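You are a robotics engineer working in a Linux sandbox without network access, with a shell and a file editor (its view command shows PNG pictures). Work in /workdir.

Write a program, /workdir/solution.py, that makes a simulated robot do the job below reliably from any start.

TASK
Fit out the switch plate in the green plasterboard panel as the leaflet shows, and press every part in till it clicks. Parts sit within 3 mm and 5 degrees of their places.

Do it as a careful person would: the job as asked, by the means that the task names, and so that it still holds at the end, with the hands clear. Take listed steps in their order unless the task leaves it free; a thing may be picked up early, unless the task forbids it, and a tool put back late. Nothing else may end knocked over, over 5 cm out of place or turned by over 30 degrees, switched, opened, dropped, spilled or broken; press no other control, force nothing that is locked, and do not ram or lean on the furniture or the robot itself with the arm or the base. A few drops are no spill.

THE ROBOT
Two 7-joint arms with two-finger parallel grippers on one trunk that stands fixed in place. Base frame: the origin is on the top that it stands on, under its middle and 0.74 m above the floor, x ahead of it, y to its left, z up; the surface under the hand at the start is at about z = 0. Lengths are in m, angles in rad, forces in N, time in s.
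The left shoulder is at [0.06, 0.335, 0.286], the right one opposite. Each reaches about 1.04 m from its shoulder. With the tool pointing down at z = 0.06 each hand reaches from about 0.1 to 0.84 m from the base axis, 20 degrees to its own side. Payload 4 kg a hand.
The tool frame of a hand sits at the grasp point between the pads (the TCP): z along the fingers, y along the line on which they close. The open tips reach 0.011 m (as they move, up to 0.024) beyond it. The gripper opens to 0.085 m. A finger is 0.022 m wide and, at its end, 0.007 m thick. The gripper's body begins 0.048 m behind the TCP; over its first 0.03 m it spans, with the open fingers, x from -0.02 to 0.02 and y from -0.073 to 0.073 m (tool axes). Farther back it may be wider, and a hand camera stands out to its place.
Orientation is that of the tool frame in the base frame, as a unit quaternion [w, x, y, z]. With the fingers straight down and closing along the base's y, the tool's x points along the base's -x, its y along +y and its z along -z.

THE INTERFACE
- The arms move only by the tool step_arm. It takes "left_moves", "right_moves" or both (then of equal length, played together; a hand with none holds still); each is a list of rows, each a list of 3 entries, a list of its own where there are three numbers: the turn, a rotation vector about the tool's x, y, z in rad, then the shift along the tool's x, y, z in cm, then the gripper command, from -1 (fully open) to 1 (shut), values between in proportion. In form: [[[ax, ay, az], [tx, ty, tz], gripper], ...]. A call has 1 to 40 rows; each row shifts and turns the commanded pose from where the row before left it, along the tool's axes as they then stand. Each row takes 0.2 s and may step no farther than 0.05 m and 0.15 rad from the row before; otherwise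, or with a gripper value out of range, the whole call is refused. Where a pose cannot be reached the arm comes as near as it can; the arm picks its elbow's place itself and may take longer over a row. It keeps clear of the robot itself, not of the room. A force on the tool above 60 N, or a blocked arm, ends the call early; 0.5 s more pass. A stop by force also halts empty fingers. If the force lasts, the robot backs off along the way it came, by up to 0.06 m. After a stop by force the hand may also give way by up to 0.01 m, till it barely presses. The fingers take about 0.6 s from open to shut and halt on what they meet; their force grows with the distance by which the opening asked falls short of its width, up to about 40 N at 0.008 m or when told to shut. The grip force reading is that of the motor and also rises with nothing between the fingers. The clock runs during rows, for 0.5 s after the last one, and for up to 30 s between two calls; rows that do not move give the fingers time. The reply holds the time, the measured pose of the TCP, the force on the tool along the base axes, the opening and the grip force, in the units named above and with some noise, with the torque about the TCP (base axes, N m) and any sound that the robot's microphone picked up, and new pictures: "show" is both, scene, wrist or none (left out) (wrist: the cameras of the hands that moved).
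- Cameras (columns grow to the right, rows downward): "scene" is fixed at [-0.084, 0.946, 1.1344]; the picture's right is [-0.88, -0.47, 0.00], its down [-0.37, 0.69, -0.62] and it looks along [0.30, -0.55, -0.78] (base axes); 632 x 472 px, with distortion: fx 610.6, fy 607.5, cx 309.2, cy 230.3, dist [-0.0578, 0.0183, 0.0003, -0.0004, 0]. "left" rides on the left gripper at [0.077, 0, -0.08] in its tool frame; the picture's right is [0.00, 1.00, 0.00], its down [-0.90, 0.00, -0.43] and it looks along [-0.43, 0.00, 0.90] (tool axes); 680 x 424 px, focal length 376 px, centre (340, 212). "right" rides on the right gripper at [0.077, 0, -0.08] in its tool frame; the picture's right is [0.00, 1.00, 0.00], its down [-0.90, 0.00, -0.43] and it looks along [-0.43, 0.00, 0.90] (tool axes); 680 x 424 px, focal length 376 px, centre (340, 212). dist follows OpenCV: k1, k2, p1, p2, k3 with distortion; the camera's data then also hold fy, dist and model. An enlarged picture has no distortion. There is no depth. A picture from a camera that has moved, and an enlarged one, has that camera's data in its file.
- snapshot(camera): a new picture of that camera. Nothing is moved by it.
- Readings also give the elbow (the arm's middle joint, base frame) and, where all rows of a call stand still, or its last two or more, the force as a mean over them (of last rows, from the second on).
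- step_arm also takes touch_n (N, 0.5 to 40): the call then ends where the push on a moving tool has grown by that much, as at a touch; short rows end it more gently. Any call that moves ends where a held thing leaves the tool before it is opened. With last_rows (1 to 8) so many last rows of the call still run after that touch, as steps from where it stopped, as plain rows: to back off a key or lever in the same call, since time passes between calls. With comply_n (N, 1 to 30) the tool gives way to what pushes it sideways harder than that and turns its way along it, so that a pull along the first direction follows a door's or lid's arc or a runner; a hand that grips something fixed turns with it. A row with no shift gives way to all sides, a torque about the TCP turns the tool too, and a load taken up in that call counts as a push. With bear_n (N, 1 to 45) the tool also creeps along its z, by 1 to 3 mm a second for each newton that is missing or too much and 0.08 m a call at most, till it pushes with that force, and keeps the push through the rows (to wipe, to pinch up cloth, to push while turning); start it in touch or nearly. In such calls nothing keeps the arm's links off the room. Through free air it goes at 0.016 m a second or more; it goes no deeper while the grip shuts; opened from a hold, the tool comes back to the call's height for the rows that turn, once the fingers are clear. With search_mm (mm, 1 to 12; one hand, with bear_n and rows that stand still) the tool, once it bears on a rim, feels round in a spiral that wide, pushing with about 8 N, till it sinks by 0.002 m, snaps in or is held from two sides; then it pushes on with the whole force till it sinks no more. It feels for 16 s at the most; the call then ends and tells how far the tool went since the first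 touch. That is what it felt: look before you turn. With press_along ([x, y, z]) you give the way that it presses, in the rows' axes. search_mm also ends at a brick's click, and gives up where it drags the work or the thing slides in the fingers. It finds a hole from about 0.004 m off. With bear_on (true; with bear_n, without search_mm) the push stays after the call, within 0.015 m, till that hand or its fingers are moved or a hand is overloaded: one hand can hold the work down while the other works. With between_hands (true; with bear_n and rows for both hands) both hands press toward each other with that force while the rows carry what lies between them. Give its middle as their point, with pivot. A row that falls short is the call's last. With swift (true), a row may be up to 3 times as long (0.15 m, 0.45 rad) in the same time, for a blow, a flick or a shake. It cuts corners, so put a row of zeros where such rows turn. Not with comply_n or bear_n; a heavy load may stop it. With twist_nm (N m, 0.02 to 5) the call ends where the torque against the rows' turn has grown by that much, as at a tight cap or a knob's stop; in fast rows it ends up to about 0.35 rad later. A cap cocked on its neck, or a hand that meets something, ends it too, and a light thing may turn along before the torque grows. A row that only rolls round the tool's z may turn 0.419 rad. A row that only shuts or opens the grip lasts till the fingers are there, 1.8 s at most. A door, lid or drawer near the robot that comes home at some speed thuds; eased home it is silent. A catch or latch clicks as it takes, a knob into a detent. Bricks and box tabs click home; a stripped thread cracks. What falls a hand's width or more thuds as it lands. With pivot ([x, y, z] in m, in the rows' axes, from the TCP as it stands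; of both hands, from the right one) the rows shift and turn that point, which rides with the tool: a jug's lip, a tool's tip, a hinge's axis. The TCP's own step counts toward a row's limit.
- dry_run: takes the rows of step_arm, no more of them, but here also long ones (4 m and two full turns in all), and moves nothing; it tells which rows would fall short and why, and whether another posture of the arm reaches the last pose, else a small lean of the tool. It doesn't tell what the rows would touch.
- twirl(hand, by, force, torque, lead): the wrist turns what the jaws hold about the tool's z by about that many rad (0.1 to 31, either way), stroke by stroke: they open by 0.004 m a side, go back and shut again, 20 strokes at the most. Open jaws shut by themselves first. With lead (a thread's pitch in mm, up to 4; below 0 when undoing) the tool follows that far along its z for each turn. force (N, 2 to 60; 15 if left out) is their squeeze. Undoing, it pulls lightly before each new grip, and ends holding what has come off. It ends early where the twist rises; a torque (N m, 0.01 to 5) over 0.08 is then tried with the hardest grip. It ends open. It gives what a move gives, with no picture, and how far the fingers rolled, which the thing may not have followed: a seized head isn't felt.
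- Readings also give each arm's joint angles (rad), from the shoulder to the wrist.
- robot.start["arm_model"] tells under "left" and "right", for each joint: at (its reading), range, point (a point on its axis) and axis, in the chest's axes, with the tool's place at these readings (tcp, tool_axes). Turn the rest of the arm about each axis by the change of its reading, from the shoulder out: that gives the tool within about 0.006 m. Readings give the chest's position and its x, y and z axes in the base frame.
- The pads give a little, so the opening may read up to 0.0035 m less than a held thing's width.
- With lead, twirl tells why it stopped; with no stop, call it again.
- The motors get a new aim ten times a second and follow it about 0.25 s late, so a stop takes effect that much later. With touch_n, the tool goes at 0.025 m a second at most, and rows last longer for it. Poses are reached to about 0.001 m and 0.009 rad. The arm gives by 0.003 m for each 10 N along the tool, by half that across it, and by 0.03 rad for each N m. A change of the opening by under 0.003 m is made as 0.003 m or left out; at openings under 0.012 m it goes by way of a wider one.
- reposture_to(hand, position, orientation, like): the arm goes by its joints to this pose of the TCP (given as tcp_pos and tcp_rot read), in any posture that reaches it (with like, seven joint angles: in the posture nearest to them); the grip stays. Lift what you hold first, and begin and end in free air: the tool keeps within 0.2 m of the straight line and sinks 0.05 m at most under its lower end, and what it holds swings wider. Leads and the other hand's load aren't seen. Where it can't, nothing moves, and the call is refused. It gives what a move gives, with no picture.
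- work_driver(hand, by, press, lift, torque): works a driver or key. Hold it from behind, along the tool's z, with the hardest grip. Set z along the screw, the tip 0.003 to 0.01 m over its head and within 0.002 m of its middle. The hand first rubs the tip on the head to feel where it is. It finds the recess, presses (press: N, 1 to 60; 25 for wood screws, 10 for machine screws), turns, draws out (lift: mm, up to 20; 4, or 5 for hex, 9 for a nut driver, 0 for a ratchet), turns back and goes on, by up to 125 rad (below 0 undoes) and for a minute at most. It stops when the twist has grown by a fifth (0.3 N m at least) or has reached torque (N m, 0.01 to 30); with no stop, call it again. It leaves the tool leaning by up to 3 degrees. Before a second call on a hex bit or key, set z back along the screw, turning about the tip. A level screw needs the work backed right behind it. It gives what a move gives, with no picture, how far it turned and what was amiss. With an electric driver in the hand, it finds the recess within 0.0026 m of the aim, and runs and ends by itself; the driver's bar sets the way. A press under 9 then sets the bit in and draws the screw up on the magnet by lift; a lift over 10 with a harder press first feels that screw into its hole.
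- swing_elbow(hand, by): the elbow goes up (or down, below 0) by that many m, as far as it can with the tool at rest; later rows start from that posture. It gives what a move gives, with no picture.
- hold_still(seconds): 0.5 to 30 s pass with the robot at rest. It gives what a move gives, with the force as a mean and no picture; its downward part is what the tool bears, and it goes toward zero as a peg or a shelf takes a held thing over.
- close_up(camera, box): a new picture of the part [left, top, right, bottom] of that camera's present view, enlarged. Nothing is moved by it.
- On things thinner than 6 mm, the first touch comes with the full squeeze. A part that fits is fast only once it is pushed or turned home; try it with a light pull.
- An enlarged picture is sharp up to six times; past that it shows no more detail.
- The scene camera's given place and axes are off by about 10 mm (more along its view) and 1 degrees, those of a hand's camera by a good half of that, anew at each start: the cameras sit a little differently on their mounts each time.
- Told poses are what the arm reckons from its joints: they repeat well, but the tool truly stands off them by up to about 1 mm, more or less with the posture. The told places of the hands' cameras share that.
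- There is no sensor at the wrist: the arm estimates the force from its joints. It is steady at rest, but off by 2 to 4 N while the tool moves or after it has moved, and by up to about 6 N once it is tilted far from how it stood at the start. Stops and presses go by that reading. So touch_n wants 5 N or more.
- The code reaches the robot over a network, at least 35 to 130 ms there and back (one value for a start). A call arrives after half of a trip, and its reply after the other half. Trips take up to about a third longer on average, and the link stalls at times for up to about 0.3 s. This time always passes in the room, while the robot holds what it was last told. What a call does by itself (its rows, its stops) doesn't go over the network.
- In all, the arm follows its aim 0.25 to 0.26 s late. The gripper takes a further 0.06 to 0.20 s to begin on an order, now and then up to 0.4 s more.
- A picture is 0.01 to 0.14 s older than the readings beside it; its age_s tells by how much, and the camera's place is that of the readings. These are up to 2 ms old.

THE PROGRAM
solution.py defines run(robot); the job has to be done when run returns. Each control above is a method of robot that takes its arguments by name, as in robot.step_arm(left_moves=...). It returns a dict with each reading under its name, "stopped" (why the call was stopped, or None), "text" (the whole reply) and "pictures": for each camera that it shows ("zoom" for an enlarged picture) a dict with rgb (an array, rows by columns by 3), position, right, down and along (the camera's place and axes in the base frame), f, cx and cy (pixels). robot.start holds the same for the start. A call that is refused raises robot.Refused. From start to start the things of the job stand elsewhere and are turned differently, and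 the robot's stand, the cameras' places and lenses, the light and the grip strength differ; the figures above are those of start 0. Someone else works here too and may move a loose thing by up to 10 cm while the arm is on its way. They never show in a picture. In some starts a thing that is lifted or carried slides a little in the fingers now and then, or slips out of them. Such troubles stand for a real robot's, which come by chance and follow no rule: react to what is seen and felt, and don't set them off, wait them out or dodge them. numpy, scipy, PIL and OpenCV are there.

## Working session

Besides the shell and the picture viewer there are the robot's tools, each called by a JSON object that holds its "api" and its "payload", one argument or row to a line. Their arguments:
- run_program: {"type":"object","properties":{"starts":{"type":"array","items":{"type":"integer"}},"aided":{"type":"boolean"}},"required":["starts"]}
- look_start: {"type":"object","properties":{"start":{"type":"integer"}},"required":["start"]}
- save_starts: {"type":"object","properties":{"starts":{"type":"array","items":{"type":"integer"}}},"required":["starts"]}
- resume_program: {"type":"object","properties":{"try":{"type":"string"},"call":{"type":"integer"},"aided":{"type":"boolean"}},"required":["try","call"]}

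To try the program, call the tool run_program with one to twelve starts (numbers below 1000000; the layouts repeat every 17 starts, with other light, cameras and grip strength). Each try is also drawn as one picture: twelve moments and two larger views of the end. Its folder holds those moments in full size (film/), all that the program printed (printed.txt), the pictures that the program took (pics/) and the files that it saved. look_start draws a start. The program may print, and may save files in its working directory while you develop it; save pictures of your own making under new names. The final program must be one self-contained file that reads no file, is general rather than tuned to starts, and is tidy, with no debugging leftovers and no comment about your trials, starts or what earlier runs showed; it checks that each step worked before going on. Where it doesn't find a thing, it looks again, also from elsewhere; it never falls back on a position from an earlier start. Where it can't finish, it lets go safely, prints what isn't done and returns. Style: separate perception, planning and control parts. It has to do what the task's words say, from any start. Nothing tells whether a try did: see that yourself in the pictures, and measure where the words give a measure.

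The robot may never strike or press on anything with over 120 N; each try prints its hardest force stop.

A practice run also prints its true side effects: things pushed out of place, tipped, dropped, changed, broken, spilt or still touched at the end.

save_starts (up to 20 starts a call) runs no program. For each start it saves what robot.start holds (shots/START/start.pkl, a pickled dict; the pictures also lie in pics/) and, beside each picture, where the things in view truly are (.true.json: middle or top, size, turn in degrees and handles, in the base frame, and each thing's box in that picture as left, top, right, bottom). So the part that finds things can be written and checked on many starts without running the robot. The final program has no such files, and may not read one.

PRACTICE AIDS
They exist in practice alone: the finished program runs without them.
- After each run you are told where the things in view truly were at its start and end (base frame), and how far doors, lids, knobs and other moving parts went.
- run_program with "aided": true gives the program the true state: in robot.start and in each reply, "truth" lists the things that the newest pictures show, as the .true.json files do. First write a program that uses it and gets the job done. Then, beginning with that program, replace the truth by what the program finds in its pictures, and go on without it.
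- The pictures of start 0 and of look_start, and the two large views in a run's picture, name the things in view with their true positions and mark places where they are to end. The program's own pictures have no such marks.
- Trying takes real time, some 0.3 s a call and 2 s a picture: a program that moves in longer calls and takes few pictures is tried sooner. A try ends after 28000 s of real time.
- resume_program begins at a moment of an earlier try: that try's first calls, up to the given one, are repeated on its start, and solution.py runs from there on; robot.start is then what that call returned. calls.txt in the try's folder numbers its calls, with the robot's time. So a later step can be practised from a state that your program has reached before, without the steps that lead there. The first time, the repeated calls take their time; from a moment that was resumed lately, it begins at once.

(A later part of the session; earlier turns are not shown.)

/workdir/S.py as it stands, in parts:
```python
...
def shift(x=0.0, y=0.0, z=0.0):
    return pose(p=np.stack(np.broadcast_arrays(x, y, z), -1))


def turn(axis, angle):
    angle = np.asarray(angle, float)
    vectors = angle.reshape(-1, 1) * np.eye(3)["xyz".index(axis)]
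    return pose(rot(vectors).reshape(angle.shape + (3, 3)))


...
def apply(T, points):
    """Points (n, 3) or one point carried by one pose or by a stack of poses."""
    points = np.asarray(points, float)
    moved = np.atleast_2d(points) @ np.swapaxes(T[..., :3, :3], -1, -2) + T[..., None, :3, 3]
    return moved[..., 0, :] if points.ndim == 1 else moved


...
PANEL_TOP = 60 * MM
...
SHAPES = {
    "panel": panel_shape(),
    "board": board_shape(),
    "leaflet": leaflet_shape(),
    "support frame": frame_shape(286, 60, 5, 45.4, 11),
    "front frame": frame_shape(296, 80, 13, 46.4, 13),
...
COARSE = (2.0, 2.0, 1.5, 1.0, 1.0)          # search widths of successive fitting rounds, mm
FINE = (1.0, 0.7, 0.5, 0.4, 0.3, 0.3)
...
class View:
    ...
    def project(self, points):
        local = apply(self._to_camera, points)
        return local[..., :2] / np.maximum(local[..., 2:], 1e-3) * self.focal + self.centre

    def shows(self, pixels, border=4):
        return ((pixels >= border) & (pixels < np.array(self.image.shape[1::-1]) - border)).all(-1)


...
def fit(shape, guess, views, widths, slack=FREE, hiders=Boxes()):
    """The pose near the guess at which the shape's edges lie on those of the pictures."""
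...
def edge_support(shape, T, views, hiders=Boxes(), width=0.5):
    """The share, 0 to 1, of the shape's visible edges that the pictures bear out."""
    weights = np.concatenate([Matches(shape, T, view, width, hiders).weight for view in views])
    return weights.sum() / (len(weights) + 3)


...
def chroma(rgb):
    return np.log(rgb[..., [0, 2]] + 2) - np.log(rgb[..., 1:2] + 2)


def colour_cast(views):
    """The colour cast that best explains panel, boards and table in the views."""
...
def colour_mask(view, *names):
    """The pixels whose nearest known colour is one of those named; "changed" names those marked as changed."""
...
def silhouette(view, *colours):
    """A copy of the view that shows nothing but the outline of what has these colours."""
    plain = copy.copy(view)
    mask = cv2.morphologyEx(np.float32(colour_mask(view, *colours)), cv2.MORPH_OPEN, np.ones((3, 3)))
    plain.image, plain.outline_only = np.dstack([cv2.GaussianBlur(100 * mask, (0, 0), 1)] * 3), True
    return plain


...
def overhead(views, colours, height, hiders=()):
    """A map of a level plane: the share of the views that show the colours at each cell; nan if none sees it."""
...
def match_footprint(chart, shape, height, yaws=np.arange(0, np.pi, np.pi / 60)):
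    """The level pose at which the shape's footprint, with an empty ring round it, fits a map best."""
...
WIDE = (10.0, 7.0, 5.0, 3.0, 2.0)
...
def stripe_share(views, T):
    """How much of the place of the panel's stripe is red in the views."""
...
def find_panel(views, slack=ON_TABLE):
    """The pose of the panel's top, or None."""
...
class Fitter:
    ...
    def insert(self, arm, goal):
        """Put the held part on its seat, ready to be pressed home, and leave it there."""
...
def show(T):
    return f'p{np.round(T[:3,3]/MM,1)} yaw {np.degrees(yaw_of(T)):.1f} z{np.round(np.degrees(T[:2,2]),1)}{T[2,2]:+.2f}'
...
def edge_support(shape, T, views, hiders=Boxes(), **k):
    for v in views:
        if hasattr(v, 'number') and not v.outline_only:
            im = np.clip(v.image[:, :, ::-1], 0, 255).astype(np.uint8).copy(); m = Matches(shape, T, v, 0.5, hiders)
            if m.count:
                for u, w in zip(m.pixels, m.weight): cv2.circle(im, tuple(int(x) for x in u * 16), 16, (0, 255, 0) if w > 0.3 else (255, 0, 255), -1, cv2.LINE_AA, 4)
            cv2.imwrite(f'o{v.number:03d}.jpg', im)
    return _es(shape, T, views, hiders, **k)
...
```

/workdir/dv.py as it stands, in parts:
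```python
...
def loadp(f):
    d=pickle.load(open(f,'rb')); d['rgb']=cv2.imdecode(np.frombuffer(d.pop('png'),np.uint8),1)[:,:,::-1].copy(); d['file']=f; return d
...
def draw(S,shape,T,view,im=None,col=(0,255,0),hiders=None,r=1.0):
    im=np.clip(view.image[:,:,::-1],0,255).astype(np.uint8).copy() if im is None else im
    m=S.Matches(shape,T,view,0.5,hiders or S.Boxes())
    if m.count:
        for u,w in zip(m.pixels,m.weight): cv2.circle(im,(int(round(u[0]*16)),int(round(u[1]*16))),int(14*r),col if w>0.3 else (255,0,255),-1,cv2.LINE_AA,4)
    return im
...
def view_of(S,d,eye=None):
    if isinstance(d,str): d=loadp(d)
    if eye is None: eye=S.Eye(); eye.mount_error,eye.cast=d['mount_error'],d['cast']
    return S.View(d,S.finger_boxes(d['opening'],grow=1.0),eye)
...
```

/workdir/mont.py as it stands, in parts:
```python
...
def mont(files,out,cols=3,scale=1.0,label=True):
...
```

View /workdir/v/a.jpg

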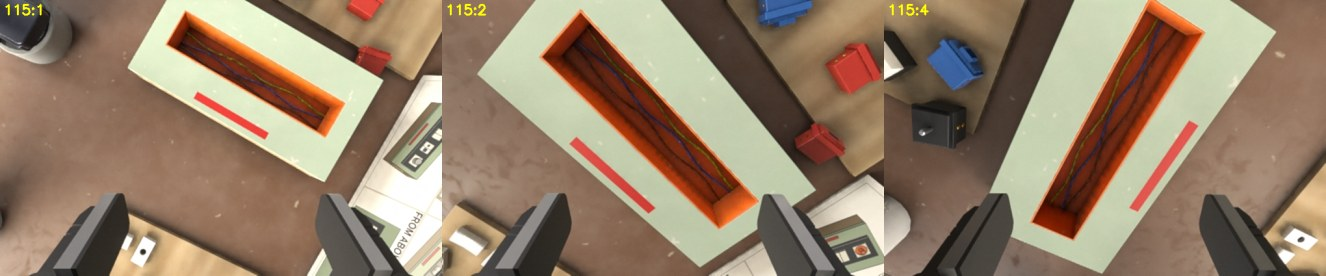

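```bash
cd /workdir && export OMP_NUM_THREADS=1 OPENBLAS_NUM_THREADS=1; cat > /tmp/m10.py <<'E'
import sys; sys.path.insert(0,'/workdir')
import S; from S import *; from dv import *
ims=[]
for n in range(7,16):
    d=loadp(f'runs/021_start115/p{n:03d}.pkl')
    if d['hand']!='left': continue
    v=view_of(S,d); v.eye.cast=colour_cast([v]); T0=shift(.3457,.1055,.06); px=np.int32(v.project(apply(T0,[[0,.055,0],[.1,.055,0],[-.1,-.045,0]]))); px=px[v.shows(px)]
    print(n,np.round(v.eye.cast,3),[ (np.round(v.image[r,c]).tolist(),np.round(chroma(v.image[r,c]),2).tolist()) for c,r in px][:2],find_panel([v],(0.03, 0.03, 0.1, 0.05, 0.05, 0.05)) is not None)
    if len(ims)<4: ims+=[bgr(d,n),np.dstack([np.uint8(colour_mask(v,'green'))*255]*3)]
mont(ims,'/workdir/v/a.jpg',4,0.6)
E
python3 /tmp/m10.py
```

```text
11 [-0.04  0.04] [([176.0, 193.0, 170.0], [-0.09000000357627869, -0.12999999523162842]), ([175.0, 193.0, 168.0], [-0.09000000357627869, -0.12999999523162842])] False
12 [-0.04  0.04] [([183.0, 200.0, 176.0], [-0.09000000357627869, -0.12999999523162842]), ([182.0, 200.0, 176.0], [-0.09000000357627869, -0.12999999523162842])] False
13 [-0.04   0.045] [([172.0, 189.0, 166.0], [-0.09000000357627869, -0.12999999523162842]), ([171.0, 188.0, 165.0], [-0.09000000357627869, -0.12999999523162842])] False
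14 [-0.035  0.035] [] False
15 [-0.04  0.04] [([175.0, 192.0, 168.0], [-0.09000000357627869, -0.12999999523162842]), ([174.0, 192.0, 168.0], [-0.09000000357627869, -0.12999999523162842])] False
```

View /workdir/v/a.jpg

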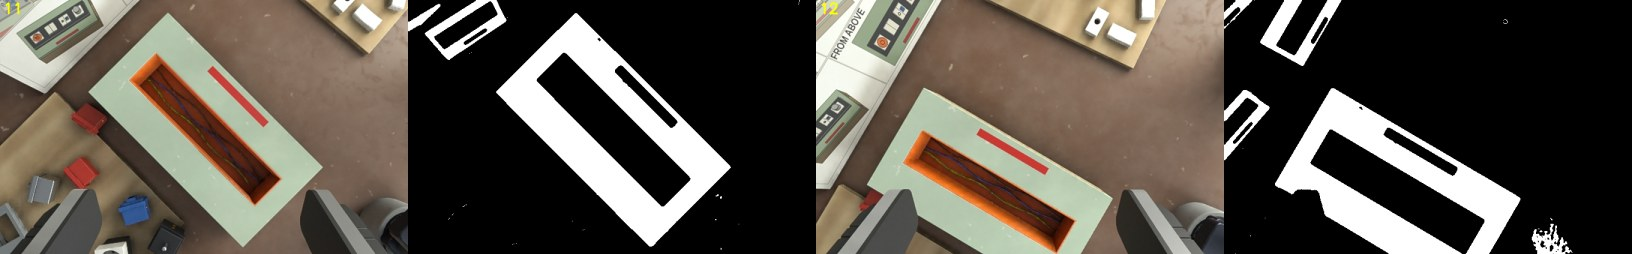

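```bash
cd /workdir && export OMP_NUM_THREADS=1 OPENBLAS_NUM_THREADS=1; cat > /tmp/m10.py <<'E'
import sys; sys.path.insert(0,'/workdir')
import S; from S import *; from dv import *
ims=[]; shape=SHAPES['panel']; slack=(0.03, 0.03, 0.1, 0.05, 0.05, 0.05)
for n in (11,12,13,15):
    d=loadp(f'runs/021_start115/p{n:03d}.pkl'); v=view_of(S,d); v.eye.cast=colour_cast([v]); views=[v]
    T = match_footprint(overhead(views, ("green",), PANEL_TOP), shape, PANEL_TOP); a=show(T)
    T = fit(shape, T, [silhouette(view, "green") for view in views], WIDE, slack); b=show(T)
    T = max((T, T @ turn("z", np.pi)), key=lambda guess: stripe_share(views, guess))
    T = fit(shape, T, views, COARSE + FINE[:3], slack)
    c,r=np.int32(v.project(apply(T,[0,-.07,0])))
    print(n,a,'|',b,'|',show(T),stripe_share(views,T),edge_support(shape,T,views,width=1.0),v.image[r,c],chroma(v.image[r,c])-v.eye.cast)
    ims.append(draw(S,shape,T,v))
mont(ims[:2],'/workdir/v/a.jpg',2,1)
E
python3 /tmp/m10.py
```

```text
11 p[354. 120.  60.] yaw 0.0 z[0. 0.]+1.00 | p[359.6 117.8  45.9] yaw -0.5 z[-1.3  0.9]+1.00 | p[360.2 116.8  44.3] yaw -0.4 z[-1.3  1. ]+1.00 0.0 0.45413288765731186 [182.34747 199.52156 174.19962] [-0.04907366 -0.17427877]
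12 p[354. 108.  60.] yaw 0.0 z[0. 0.]+1.00 | p[360.8 126.7  48.7] yaw -0.3 z[0.3 0.1]+1.00 | p[364.6 124.4  46.5] yaw 1.3 z[ 2.6 -2.8]+1.00 0.0 0.40859008535423724 [184.52231 202.39575 177.58554] [-0.05150696 -0.16940598]
13 p[352. 118.  60.] yaw 0.0 z[0. 0.]+1.00 | p[349.  109.8  70.6] yaw -0.2 z[-0.4 -0. ]+1.00 | p[352.7 109.7  62.6] yaw -0.1 z[-0.1  0.2]+1.00 0.0 0.5274470887385833 [177.35852 189.4419  166.40451] [-0.02519747 -0.17321531]
15 p[254. 186.  60.] yaw 93.0 z[0. 0.]+1.00 | p[260.4 186.3  59.2] yaw 90.0 z[-0.   0.1]+1.00 | p[261.7 185.7  63.4] yaw 89.9 z[ 0.1 -0.2]+1.00 0.0 0.5027688652263173 [176.86769 195.6257  170.34134] [-0.05972858 -0.17689804]
```

View /workdir/v/a.jpg

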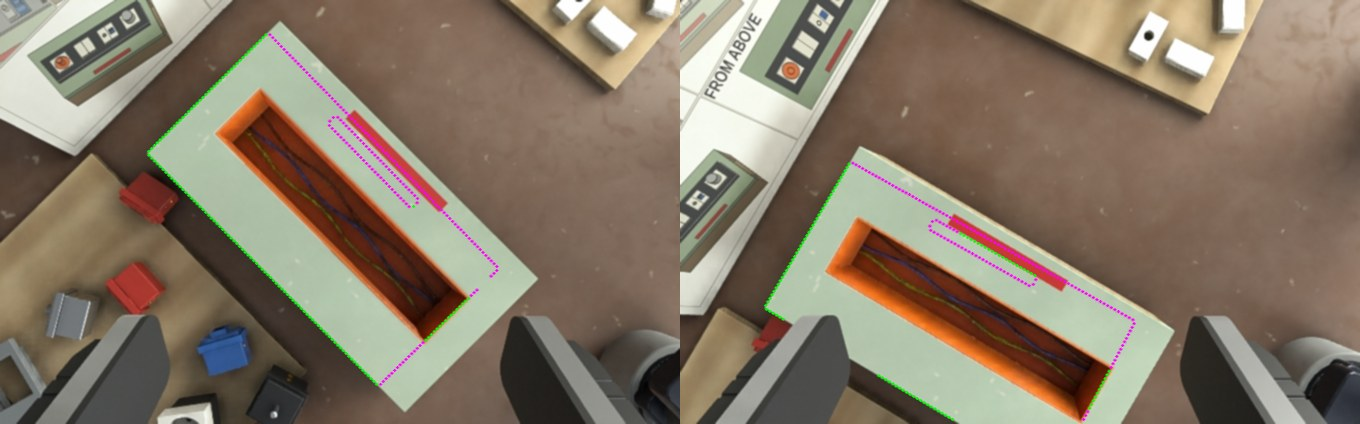

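```bash
cd /workdir; wc -l src/*.py solution.py; cat /tmp/m10.py; sed -n 1,140p src/c3_search.py
```

```text
   104 src/a_geometry.py
   282 src/b_shapes.py
   202 src/c1_edges.py
   124 src/c2_colours.py
   226 src/c3_search.py
   150 src/d1_kinematics.py
   409 src/d2_grasps.py
    65 src/dev.py
   178 src/e_control.py
   180 src/f_looking.py
   290 src/g_job.py
  2210 solution.py
  4420 total
import sys; sys.path.insert(0,'/workdir')
import S; from S import *; from dv import *
ims=[]; shape=SHAPES['panel']; slack=(0.03, 0.03, 0.1, 0.05, 0.05, 0.05)
for n in (11,12,13,15):
    d=loadp(f'runs/021_start115/p{n:03d}.pkl'); v=view_of(S,d); v.eye.cast=colour_cast([v]); views=[v]
    T = match_footprint(overhead(views, ("green",), PANEL_TOP), shape, PANEL_TOP); a=show(T)
    T = fit(shape, T, [silhouette(view, "green") for view in views], WIDE, slack); b=show(T)
    T = max((T, T @ turn("z", np.pi)), key=lambda guess: stripe_share(views, guess))
    T = fit(shape, T, views, COARSE + FINE[:3], slack)
    c,r=np.int32(v.project(apply(T,[0,-.07,0])))
    print(n,a,'|',b,'|',show(T),stripe_share(views,T),edge_support(shape,T,views,width=1.0),v.image[r,c],chroma(v.image[r,c])-v.eye.cast)
    ims.append(draw(S,shape,T,v))
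mont(ims[:2],'/workdir/v/a.jpg',2,1)


# ======================================================================================
# Perception: finding things
# ======================================================================================

PART_COLOURS = {"switch": ("red",), "data module": ("blue",), "dust stopper": ("orange",)}
WIDE = (10.0, 7.0, 5.0, 3.0, 2.0)


def colours_of(kind):
    return PART_COLOURS.get(kind, PALE)


def stripe_share(views, T):
    """How much of the place of the panel's stripe is red in the views."""
    along = np.linspace(-0.05, 0.05, 21)
    points, shown = apply(T, np.c_[along, np.full(21, -0.07), 0 * along]), []
    for view in views:
        pixels = view.project(points)
        columns, rows = np.int32(pixels[view.shows(pixels) & ~behind(view.fingers, points, view.origin)] + 0.5).T
        shown += list(colour_mask(view, "red")[rows, columns])
    return np.sum(shown) / (len(shown) + 3)


def find_panel(views, slack=ON_TABLE):
    """The pose of the panel's top, or None."""
    shape = SHAPES["panel"]
    T = match_footprint(overhead(views, ("green",), PANEL_TOP), shape, PANEL_TOP)
    T = fit(shape, T, [silhouette(view, "green") for view in views], WIDE, slack)
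    T = max((T, T @ turn("z", np.pi)), key=lambda guess: stripe_share(views, guess))
    T = fit(shape, T, views, COARSE + FINE[:3], slack)
    return T if stripe_share(views, T) > 0.4 and edge_support(shape, T, views, width=1.0) > 0.55 else None


def find_board(views, side, hiders):
    chart = overhead(views, ("wood",), BOARD_TOP, hiders) - 0.5 * overhead(views, ("table",), BOARD_TOP, hiders)
    chart = np.clip(chart + 0.5, 0, 1)
    across = side * cell_points(np.c_[np.zeros(MAP_SIZE[1]), np.arange(MAP_SIZE[1])], 0)[:, 1]
    chart[:, (across < 0) | (across > 0.56)] = 0
    T = match_footprint(chart, SHAPES["board"], BOARD_TOP)
    return fit(SHAPES["board"], T, views, (4.0, 3.0, 2.0, 1.0, 1.0), ON_TABLE)


def find_leaflet(views, hiders):
    chart = overhead(views, PALE, 0.0, hiders)
    chart[:int((0.45 - MAP_LOW[0]) / CELL)] = 0
    return match_footprint(chart, SHAPES["leaflet"], 0.0, np.linspace(-0.5, 0.5, 21))


def find_frame(kind, views, colours, charts, rolls=(0.0,)):
    """Support and pose of a frame, from maps of its colours, each under the height of its plane."""
    shape, outlines = SHAPES[kind], [silhouette(view, *colours) for view in views]
    flat = [match_footprint(chart, shape, height - shape.corners[:, 2].min()) for height, chart in charts.items()]
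    rough = [fit(shape, T @ turn("x", roll), outlines, WIDE + (2.0, 2.0), (0.1, 0.1, 0.1, 0.02, 0.02, 0.01)) for T in flat for roll in rolls]
    poses = [fit(shape, T @ turn("x", roll), views, COARSE + FINE) for T in rough for roll in (0.0, -0.12, 0.12)]
    best = max(poses, key=lambda T: evidence(shape, T, views))
    return edge_support(shape, best, views), best


def find_spots(chart, share, height):
    """The middles of the blobs in a map that are as large as a part, the largest first; both ends of long blobs too."""
    mask = cv2.morphologyEx(np.uint8(np.nan_to_num(chart) > share), cv2.MORPH_CLOSE, np.ones((3, 3)))
    count, labels = cv2.connectedComponents(cv2.morphologyEx(mask, cv2.MORPH_OPEN, np.ones((3, 3))))
    spots = []
    for cells in sorted((np.argwhere(labels == k) for k in range(1, count)), key=len, reverse=True):
        if len(cells) * CELL ** 2 > 160e-6:
            spreads, axes = np.linalg.eigh(np.cov(cells.T))
            length = np.sqrt(12 * spreads[1])
            shares = () if length * CELL > 0.13 else (0.0,) if length * CELL < 0.065 else (-0.28, 0.28, 0.0)
            spots += [cell_points(cells.mean(0) + share * length * axes[:, 1], height) for share in shares]
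    return spots


def changed_spots(views, panel):
    """The places on the panel where the views show changes."""
    height = PANEL_TOP + 0.012
    chart = overhead(views, ("changed",), height) * footprint(SHAPES["panel"], panel, MAP_SIZE, MAP_LOW)
    return [point for share in (0.7, 0.4) for point in find_spots(chart, share, height)[:3]]


def still_there(kind, T, views, hiders):
    """Whether the views show a part's colours where it was last seen."""
    shown = []
    for view in views:
        covered = outline_mask(view, solids_at(SHAPES[kind], T)) & ~outline_mask(view, [*view.fingers.corners(), *hiders])
        shown += list(colour_mask(view, *colours_of(kind))[covered])
    return len(shown) > 0 and np.mean(shown) > 0.45


def sample_orientations(count=300, spins=15):
    """Orientations spread evenly, given that every part looks the same after half a turn about its z."""
    k, spin = grid(np.arange(count), np.arange(spins) * np.pi / spins)
    return (turn("z", k * 2.399963) @ turn("y", np.arccos(1 - (2 * k + 1) / count)) @ turn("z", spin))[:, :3, :3]


ORIENTATIONS = sample_orientations()
SEARCH_OFFSETS = np.c_[tuple(grid(*[np.arange(-18, 19, 2) * MM] * 3))]


class EdgeChart:
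    """The edges round a point of a picture, blurred and sorted by direction, to try many poses at once."""

    DIRECTIONS, STEP, HALF, PLAY = 8, 1.5 * MM, 28, 16      # HALF holds a part and PLAY its shifts, both in steps

    def __init__(self, view, point):
        scale, size = view.focal / view.depth(point) * self.STEP, 2 * (self.HALF + self.PLAY) + 1
        self.sight = unit(view.origin - point)
        self.slopes = np.float32((view.project(point + MM * np.eye(3)) - view.project(point)).T / (MM * scale))
        warp = np.c_[np.eye(2) * scale, view.project(point) - scale * (size // 2)]
        dx, dy = (cv2.Sobel(view.image, cv2.CV_32F, *order) / 8 for order in ((1, 0), (0, 1)))
        hidden = outline_mask(view, view.fingers.corners())
        spread = cv2.getStructuringElement(cv2.MORPH_ELLIPSE, (int(1.6 * scale) | 1,) * 2)
        charts = []
        for angle in np.arange(self.DIRECTIONS) * np.pi / self.DIRECTIONS:
            c, s = np.float32([np.cos(angle), np.sin(angle)])
            across, askew = np.square(c * dy - s * dx).sum(2), np.square(c * dx + s * dy).sum(2)
            strength = cv2.dilate(cv2.GaussianBlur(across / (across + 25 + 3 * askew), (0, 0), 0.7), spread)
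            strength = cv2.GaussianBlur(np.where(hidden, 0, strength - 0.35), (0, 0), 0.6 * scale)
            charts.append(cv2.warpAffine(strength, warp, (size, size), flags=cv2.WARP_INVERSE_MAP | cv2.INTER_LINEAR))
        shifts = 2 * self.PLAY + 1
        self.windows = np.lib.stride_tricks.sliding_window_view(np.array(charts), (shifts, shifts), (1, 2))
        column, row = np.clip(np.rint(SEARCH_OFFSETS @ self.slopes.T).astype(int) + self.PLAY, 0, shifts - 1).T
        self.shift_of_offset = row * shifts + column

    def scores(self, shape, R):
        """How well the shape lies on the edges, for each orientation and each shift in the picture."""
        sight, slopes, size = self.sight @ R, self.slopes @ np.float32(R), 2 * self.HALF + 1
        front1, front2 = sight @ shape.face1[::3].T > 0, sight @ shape.face2[::3].T > 0
        case, k = np.nonzero((front1 != front2) | front1 & ~shape.limbs[::3])
        places = (slopes @ np.float32(shape.points - shape.middle)[::3].T)[case, :, k].T
        along = (slopes @ np.float32(shape.tangents)[::3].T)[case, :, k].T * self.STEP
        column, row = np.int32(np.clip(places + self.HALF + 0.5, 0, size - 1))
        direction = np.int32(np.rint(np.arctan2(along[1], along[0]) / np.pi * self.DIRECTIONS)) % self.DIRECTIONS
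        lengths, cells, total = np.hypot(*along), row * size + column, 0
        for k, windows in enumerate(self.windows):
            own = direction == k
            templates = csr_matrix((lengths[own], (case[own], cells[own])), (len(R), size ** 2), np.float32)
            total += templates.minimum(1.3) @ windows.reshape(size ** 2, -1)
        return total
```

```bash
cd /workdir; cat src/c1_edges.py
```

```text
# ======================================================================================
# Perception: fitting the edges of a shape to pictures
# ======================================================================================

PICTURE_SIZE, FOCAL_LENGTH = (680, 424), 375.7
COARSE = (2.0, 2.0, 1.5, 1.0, 1.0)          # search widths of successive fitting rounds, mm
FINE = (1.0, 0.7, 0.5, 0.4, 0.3, 0.3)
FREE = (1.0, 1.0, 1.0, 0.05, 0.05, 0.05)    # how far a fit may turn and shift from its guess
ON_TABLE = (1e-4, 1e-4, 1.0, 0.05, 0.05, 1e-5)


class Eye:
    """What has been learnt about one hand camera: the error of its mount and its colour cast."""

    def __init__(self):
        self.mount_error = np.zeros(6)
        self.cast = np.zeros(2)


class View:
    """One picture with the pose of its camera; hand gives, in the tool frame, the boxes that block its view."""

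    def __init__(self, picture, hand, eye):
        self.image = cv2.GaussianBlur(picture["rgb"].astype(np.float32), (0, 0), 0.7)
        axes = Rotation.from_matrix(np.c_[picture["right"], picture["down"], picture["along"]]).as_matrix()
        self.told = pose(axes, picture["position"])
        self.tool = self.told @ inv(CAMERA_MOUNT)
        self.focal, self.centre = picture["f"], np.array([picture["cx"], picture["cy"]]) - 0.5
        self.eye, self.labels, self.changed, self.outline_only = eye, None, None, False
        self.fingers = hand.at(self.tool)
        self.update()

    def update(self):
        self.camera = nudge(self.told, self.eye.mount_error)
        self.origin, self._to_camera = self.camera[:3, 3], inv(self.camera)

    def depth(self, points):
        return apply(self._to_camera, points)[..., 2]

    def project(self, points):
        local = apply(self._to_camera, points)
        return local[..., :2] / np.maximum(local[..., 2:], 1e-3) * self.focal + self.centre

    def shows(self, pixels, border=4):
        return ((pixels >= border) & (pixels < np.array(self.image.shape[1::-1]) - border)).all(-1)


def first_hit(normals, offsets, points, eye):
    """Whether the line from each point to the eye passes through a convex solid."""
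    slope = (eye - points) @ normals.swapaxes(-1, -2)
    slope = np.where(np.abs(slope) < 1e-12, 1e-12, slope)
    crossing = (offsets - points @ normals.swapaxes(-1, -2)) / slope
    enters = np.maximum(np.where(slope < 0, crossing, -np.inf).max(-1), 0)
    return enters < np.minimum(np.where(slope > 0, crossing, np.inf).min(-1), 1)


def behind(boxes, points, eye):
    """Which of the points the boxes hide from the eye."""
    back = inv(boxes.poses)
    faces = np.vstack([np.eye(3), -np.eye(3)])
    offsets = np.tile(boxes.halves, 2)[:, None]
    return first_hit(faces, offsets, apply(back, points), apply(back, eye)[:, None]).any(0)


class Matches:
    """The visible edge points of a shape at a pose, each paired with the nearest edge in a picture."""

    def __init__(self, shape, T, view, width, hiders=Boxes()):
        self.view = view
        self._select(shape, T, hiders + view.fingers)
        self.count = len(self.index)
        self.weight = self.offset = np.zeros(self.count)
        if self.count:
            self._search(T, shape.tangents[self.index], width * MM)

    def _select(self, shape, T, hiders):
        eye = apply(inv(T), self.view.origin)
        sight = unit(eye - shape.points)
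        front1, front2 = dot(shape.face1, sight) > 0, dot(shape.face2, sight) > 0
        outline = front1 != front2
        ridge = unit(shape.face1 + shape.face2)
        outward = unit(np.cross(shape.tangents, sight))
        outward *= np.sign(dot(outward, ridge) + 1e-9)[:, None]
        rounding = np.where(outline[:, None], outward, ridge) - shape.face1 - shape.face2
        points = shape.points + shape.fillets[:, None] * rounding
        index = np.flatnonzero((front1 | front2) & (outline | ~(shape.limbs | self.view.outline_only)))
        index = index[self.view.shows(self.view.project(apply(T, points[index])))]
        radius, top = shape.well
        exits = shape.points + sight * (top - shape.points[:, 2:]) / np.maximum(sight[:, 2:], 1e-3)
        in_well = np.maximum(np.hypot(*exits.T[:2]), np.hypot(*shape.points.T[:2])) < radius
        for normals, offsets, _ in shape.solids:
            index = index[in_well[index] | ~first_hit(normals, offsets, shape.points[index] + 0.2 * MM * ridge[index], eye)]
        index = index[~behind(hiders, apply(T, points[index] + 0.3 * MM * ridge[index]), self.view.origin)]
        self.index, self.points, self.tags = index, points[index], shape.tags[index]

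    def _search(self, T, tangents, width):
        view, world = self.view, apply(T, self.points)
        self.pixels = view.project(world)
        along = unit(view.project(world + 1e-4 * tangents @ T[:3, :3].T) - self.pixels)
        self.normals = np.c_[-along[:, 1], along[:, 0]]
        self.scale = view.depth(world) / view.focal
        self.sigma = np.maximum(width / self.scale, 0.8)
        reach = min(int(np.ceil(3 * np.median(self.sigma))) + 2, 120)
        line = self.pixels[:, None] + np.arange(-reach, reach + 1)[:, None] * self.normals[:, None]
        a, b, c = (cv2.remap(view.image, (line + k * along[:, None]).astype(np.float32), None, cv2.INTER_LINEAR,
                             borderMode=cv2.BORDER_REPLICATE) for k in (-1.5, 0, 1.5))
        profile = (a + b + c) / 3
        across = np.linalg.norm(profile[:, 2:] - profile[:, :-2], axis=2) / 2
        askew = np.linalg.norm(a - c, axis=2)[:, 2:-2] / 3
        before, here, after = across[:, :-2], across[:, 1:-1], across[:, 2:]
        peak = (here > before) & (here >= after)
        offsets = np.arange(2 - reach, reach - 1) + peak * 0.5 * (before - after) / np.minimum(before - 2 * here + after, -1e-6)
        weights = peak * here ** 2 / (here ** 2 + 25 + askew ** 2) * np.exp(-0.5 * (offsets / self.sigma[:, None]) ** 2)
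        best = (np.arange(self.count), weights.argmax(1))
        self.offset, self.weight = offsets[best], weights[best]

    def pull(self):
        """How each offset, in units of its sigma, changes as its point moves in the camera's axes."""
        lever = -dot(self.normals, (self.pixels - self.view.centre) / self.view.focal)
        return np.c_[self.normals, lever] / (self.scale * self.sigma)[:, None]

    def pose_slopes(self, T):
        pull = self.pull() @ self.view.camera[:3, :3].T @ T[:3, :3]
        return np.c_[np.cross(self.points, pull), pull]

    def camera_slopes(self, T):
        pull = self.pull()
        return -np.c_[np.cross(apply(inv(self.view.camera) @ T, self.points), pull), pull]


def fit(shape, guess, views, widths, slack=FREE, hiders=Boxes()):
    """The pose near the guess at which the shape's edges lie on those of the pictures."""
    T, stiffness = guess, 1 / np.square(slack)
    for width in widths:
        moved = inv(guess) @ T
        normal, right = np.diag(stiffness), -stiffness * np.r_[rotvec(moved[:3, :3]), moved[:3, 3]]
        for view in views:
            matches = Matches(shape, T, view, width, hiders)
            if matches.count:
                slopes = matches.pose_slopes(T)
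                weighted = slopes.T * matches.weight / 4
                normal += weighted @ slopes
                right += weighted @ (matches.offset / matches.sigma)
        T = nudge(T, np.linalg.solve(normal, right))
    return T


def edge_support(shape, T, views, hiders=Boxes(), width=0.5):
    """The share, 0 to 1, of the shape's visible edges that the pictures bear out."""
    weights = np.concatenate([Matches(shape, T, view, width, hiders).weight for view in views])
    return weights.sum() / (len(weights) + 3)


def evidence(shape, T, views, hiders=Boxes()):
    """The length, in mm, of the picture edges that a pose explains, less a share of the edges it lacks."""
    total = 0.0
    for view in views:
        matches = Matches(shape, T, view, 0.4, hiders)
        if matches.count:
            spots = (matches.pixels + matches.offset[:, None] * matches.normals) * np.median(matches.scale) / MM
            between = spots[:, None] - spots
            across = dot(between, matches.normals[:, None]) ** 2
            crowding = np.exp(-across / 0.1 - (dot(between, between) - across) / (2 * shape.spacing ** 2)).sum(1)
            worth = np.where(matches.tags == MARK, 3 * (matches.weight - 0.4), matches.weight - 0.25)
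            total += (worth * 2.5 * shape.spacing / np.maximum(crowding, 2.5)).sum()
    return total / len(views)


def calibrate(eye, views, panels):
    """Find the error of a camera's mount from views of the panel, given a rough panel pose in each."""
    shape = SHAPES["panel"]
    seen = [inv(view.camera) @ T for view, T in zip(views, panels)]
    start = shift(*panels[0][:2, 3], PANEL_TOP) @ turn("z", yaw_of(panels[0]))

    def panel_at(x):
        return start @ shift(x[6], x[7], 0) @ turn("z", x[8])

    x = np.zeros(9)
    for width in (1.5, 1.0, 0.7, 0.7):
        pairs = []
        for k, view in enumerate(views):
            T = fit(shape, view.camera @ seen[k], [view], (width,))
            seen[k] = inv(view.camera) @ T
            matches = Matches(shape, T, view, width)
            slopes = matches.camera_slopes(T)
            spread = np.linalg.inv((slopes.T * matches.weight) @ slopes + np.eye(6))
            pairs.append(np.linalg.cholesky(np.linalg.inv(4 * spread + np.diag([0.0015] * 3 + [0.0004] * 3) ** 2)).T)

        def misfit(x):
            rows = []
            for view, local, weight in zip(views, seen, pairs):
                error = inv(nudge(view.told, x[:6])) @ panel_at(x) @ inv(local)
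                rows.append(weight @ np.r_[rotvec(error[:3, :3]), error[:3, 3]])
            return np.concatenate(rows + [x[:6] / ([0.02] * 3 + [0.02] * 3)])

        x = least_squares(misfit, x, loss="soft_l1", f_scale=2.0, x_scale=1e-3).x
        eye.mount_error = x[:6]
        for view in views:
            view.update()
    return panel_at(x), np.linalg.norm(misfit(x)[:-6].reshape(-1, 6), axis=1)
```

```bash
cd /workdir; cat src/c2_colours.py
```

```text
# ======================================================================================
# Perception: colours and footprints
# ======================================================================================

# Colours as log(R / G), log(B / G), which light and shade leave unchanged.
COLOURS = {"green": (-0.06, -0.175), "wood": (0.18, -0.33), "table": (0.24, -0.22), "grey": (0.01, -0.06),
           "red": (0.90, -0.17), "blue": (-0.50, 0.45), "orange": (0.57, -0.95)}
PALE = ("grey", "green")
MAP_LOW, MAP_SIZE, CELL = np.array([-0.04, -0.70]), (400, 700), 2 * MM


def chroma(rgb):
    return np.log(rgb[..., [0, 2]] + 2) - np.log(rgb[..., 1:2] + 2)


def colour_cast(views):
    """The colour cast that best explains panel, boards and table in the views."""
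    step, bins = 0.005, 240
    pixels = np.concatenate([chroma(view.image[::3, ::3]).reshape(-1, 2) for view in views])
    counts = np.histogram2d(*pixels.T, bins, [(-step * bins / 2, step * bins / 2)] * 2)[0]
    counts = np.log(cv2.GaussianBlur(counts, (0, 0), 2) + 1)
    casts = np.c_[tuple(grid(*[np.arange(-0.13, 0.13, step)] * 2))]
    score = sum(counts[tuple(np.int32((casts + COLOURS[name]) / step + bins / 2).T)] for name in ("green", "wood", "table"))
    return casts[score.argmax()]


def colour_mask(view, *names):
    """The pixels whose nearest known colour is one of those named; "changed" names those marked as changed."""
    if "changed" in names:
        return view.changed
    if view.labels is None:
        tint = cv2.GaussianBlur(chroma(view.image), (0, 0), 1.0) - view.eye.cast
        tint[(view.image[..., 0] > 245) & (tint[..., 1] < -0.28)] = COLOURS["orange"]     # its highlights are clipped
        view.labels = np.uint8(np.argmin([np.float32(np.square(tint - colour).sum(2)) for colour in COLOURS.values()], axis=0))
    return np.isin(view.labels, [list(COLOURS).index(name) for name in names])


def silhouette(view, *colours):
    """A copy of the view that shows nothing but the outline of what has these colours."""
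    plain = copy.copy(view)
    mask = cv2.morphologyEx(np.float32(colour_mask(view, *colours)), cv2.MORPH_OPEN, np.ones((3, 3)))
    plain.image, plain.outline_only = np.dstack([cv2.GaussianBlur(100 * mask, (0, 0), 1)] * 3), True
    return plain


def with_changes(view, panel, earlier, panel_then, beside=()):
    """The view, with those pixels marked that differ from an earlier view of the panel or have these colours beside it."""
    corners = np.c_[rectangle(330, 170), [5] * 4] * MM
    warp = cv2.getPerspectiveTransform(np.float32(earlier.project(apply(panel_then, corners))), np.float32(view.project(apply(panel, corners))))
    old = cv2.warpPerspective(earlier.image, warp, view.image.shape[1::-1], borderMode=cv2.BORDER_REPLICATE)
    on_panel = outline_mask(view, solids_at(SHAPES["panel"], panel), 2)
    old, new = np.log(old + 12), np.log(view.image + 12)
    old += np.median((new - old)[on_panel], axis=0)

    def excess(now, before):
        return now - np.clip(now, cv2.erode(before, np.ones((3, 3))), cv2.dilate(before, np.ones((3, 3))))

    light = excess(new.mean(2), old.mean(2))
    tint = np.linalg.norm(excess(*(cv2.GaussianBlur(image - image.mean(2, keepdims=True), (0, 0), 1) for image in (new, old))), axis=2)
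    grain = 4 * np.exp(-new.min(2))
    darker = (light < -0.4) & (old.mean(2) > np.median(old[on_panel]) - 1.0)
    differs = np.where(on_panel, (light > 0.08 + grain) | darker | (tint > 0.025 + grain), colour_mask(view, *beside))
    differs &= ~outline_mask(view, view.fingers.corners(), 2)
    view.changed = cv2.morphologyEx(np.uint8(differs), cv2.MORPH_CLOSE, np.ones((7, 7))) > 0
    return view


def outline_mask(view, bodies, grow=0):
    """The pixels covered by convex bodies, each given by its corners, and grow pixels round them."""
    mask = np.zeros(view.image.shape[:2], np.uint8)
    for corners in bodies:
        corners = corners[view.depth(corners) > 0.01]
        if len(corners) > 2:
            cv2.fillConvexPoly(mask, cv2.convexHull(np.int32(view.project(corners) * 8)), 1, shift=3)
    return cv2.dilate(mask, np.ones((2 * grow + 1,) * 2)) > 0


def solids_at(shape, T):
    return [apply(T, corners) for _, _, corners in shape.solids]


def cell_points(cells, height):
    cells = np.asarray(cells, float)
    return np.concatenate([MAP_LOW + cells * CELL, np.full_like(cells[..., :1], height)], -1)


def overhead(views, colours, height, hiders=()):
    """A map of a level plane: the share of the views that show the colours at each cell; nan if none sees it."""
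    cells = np.moveaxis(np.indices(MAP_SIZE), 0, -1)
    points = cell_points(cells.reshape(-1, 2), height)
    votes, voters = np.zeros(len(points)), np.zeros(len(points))
    for view in views:
        pixels = view.project(points)
        inside = np.flatnonzero(view.shows(pixels))
        columns, rows = np.int32(pixels[inside] + 0.5).T
        free = ~outline_mask(view, [*view.fingers.corners(), *hiders], 2)[rows, columns]
        votes[inside] += free & colour_mask(view, *colours)[rows, columns]
        voters[inside] += free
    return (votes / np.where(voters > 0, voters, np.nan)).reshape(cells.shape[:2])


def footprint(shape, T, size, origin):
    """The map cells that a shape covers at a pose; origin is the place of the first cell."""
    mask = np.zeros(size, np.uint8)
    for corners in solids_at(shape, T):
        cv2.fillConvexPoly(mask, cv2.convexHull(np.int32((corners[:, 1::-1] - origin[::-1]) / CELL * 8)), 1, shift=3)
    return mask


def match_footprint(chart, shape, height, yaws=np.arange(0, np.pi, np.pi / 60)):
    """The level pose at which the shape's footprint, with an empty ring round it, fits a map best."""
    half = int(shape.radius / CELL) + 8
    evidence = np.float32(np.nan_to_num(2 * chart - 1))
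    found = []
    for yaw in yaws:
        inside = footprint(shape, turn("z", yaw), (2 * half + 1,) * 2, np.full(2, -half * CELL))
        ring = cv2.dilate(inside, np.ones((11, 11))) - inside
        template = np.float32(inside / inside.sum() - 0.5 * ring / ring.sum())
        score = cv2.filter2D(evidence, -1, template, borderType=cv2.BORDER_CONSTANT)
        found.append((score.max(), yaw, np.unravel_index(score.argmax(), score.shape)))
    _, yaw, cell = max(found)
    return shift(*cell_points(cell, height)) @ turn("z", yaw)
```

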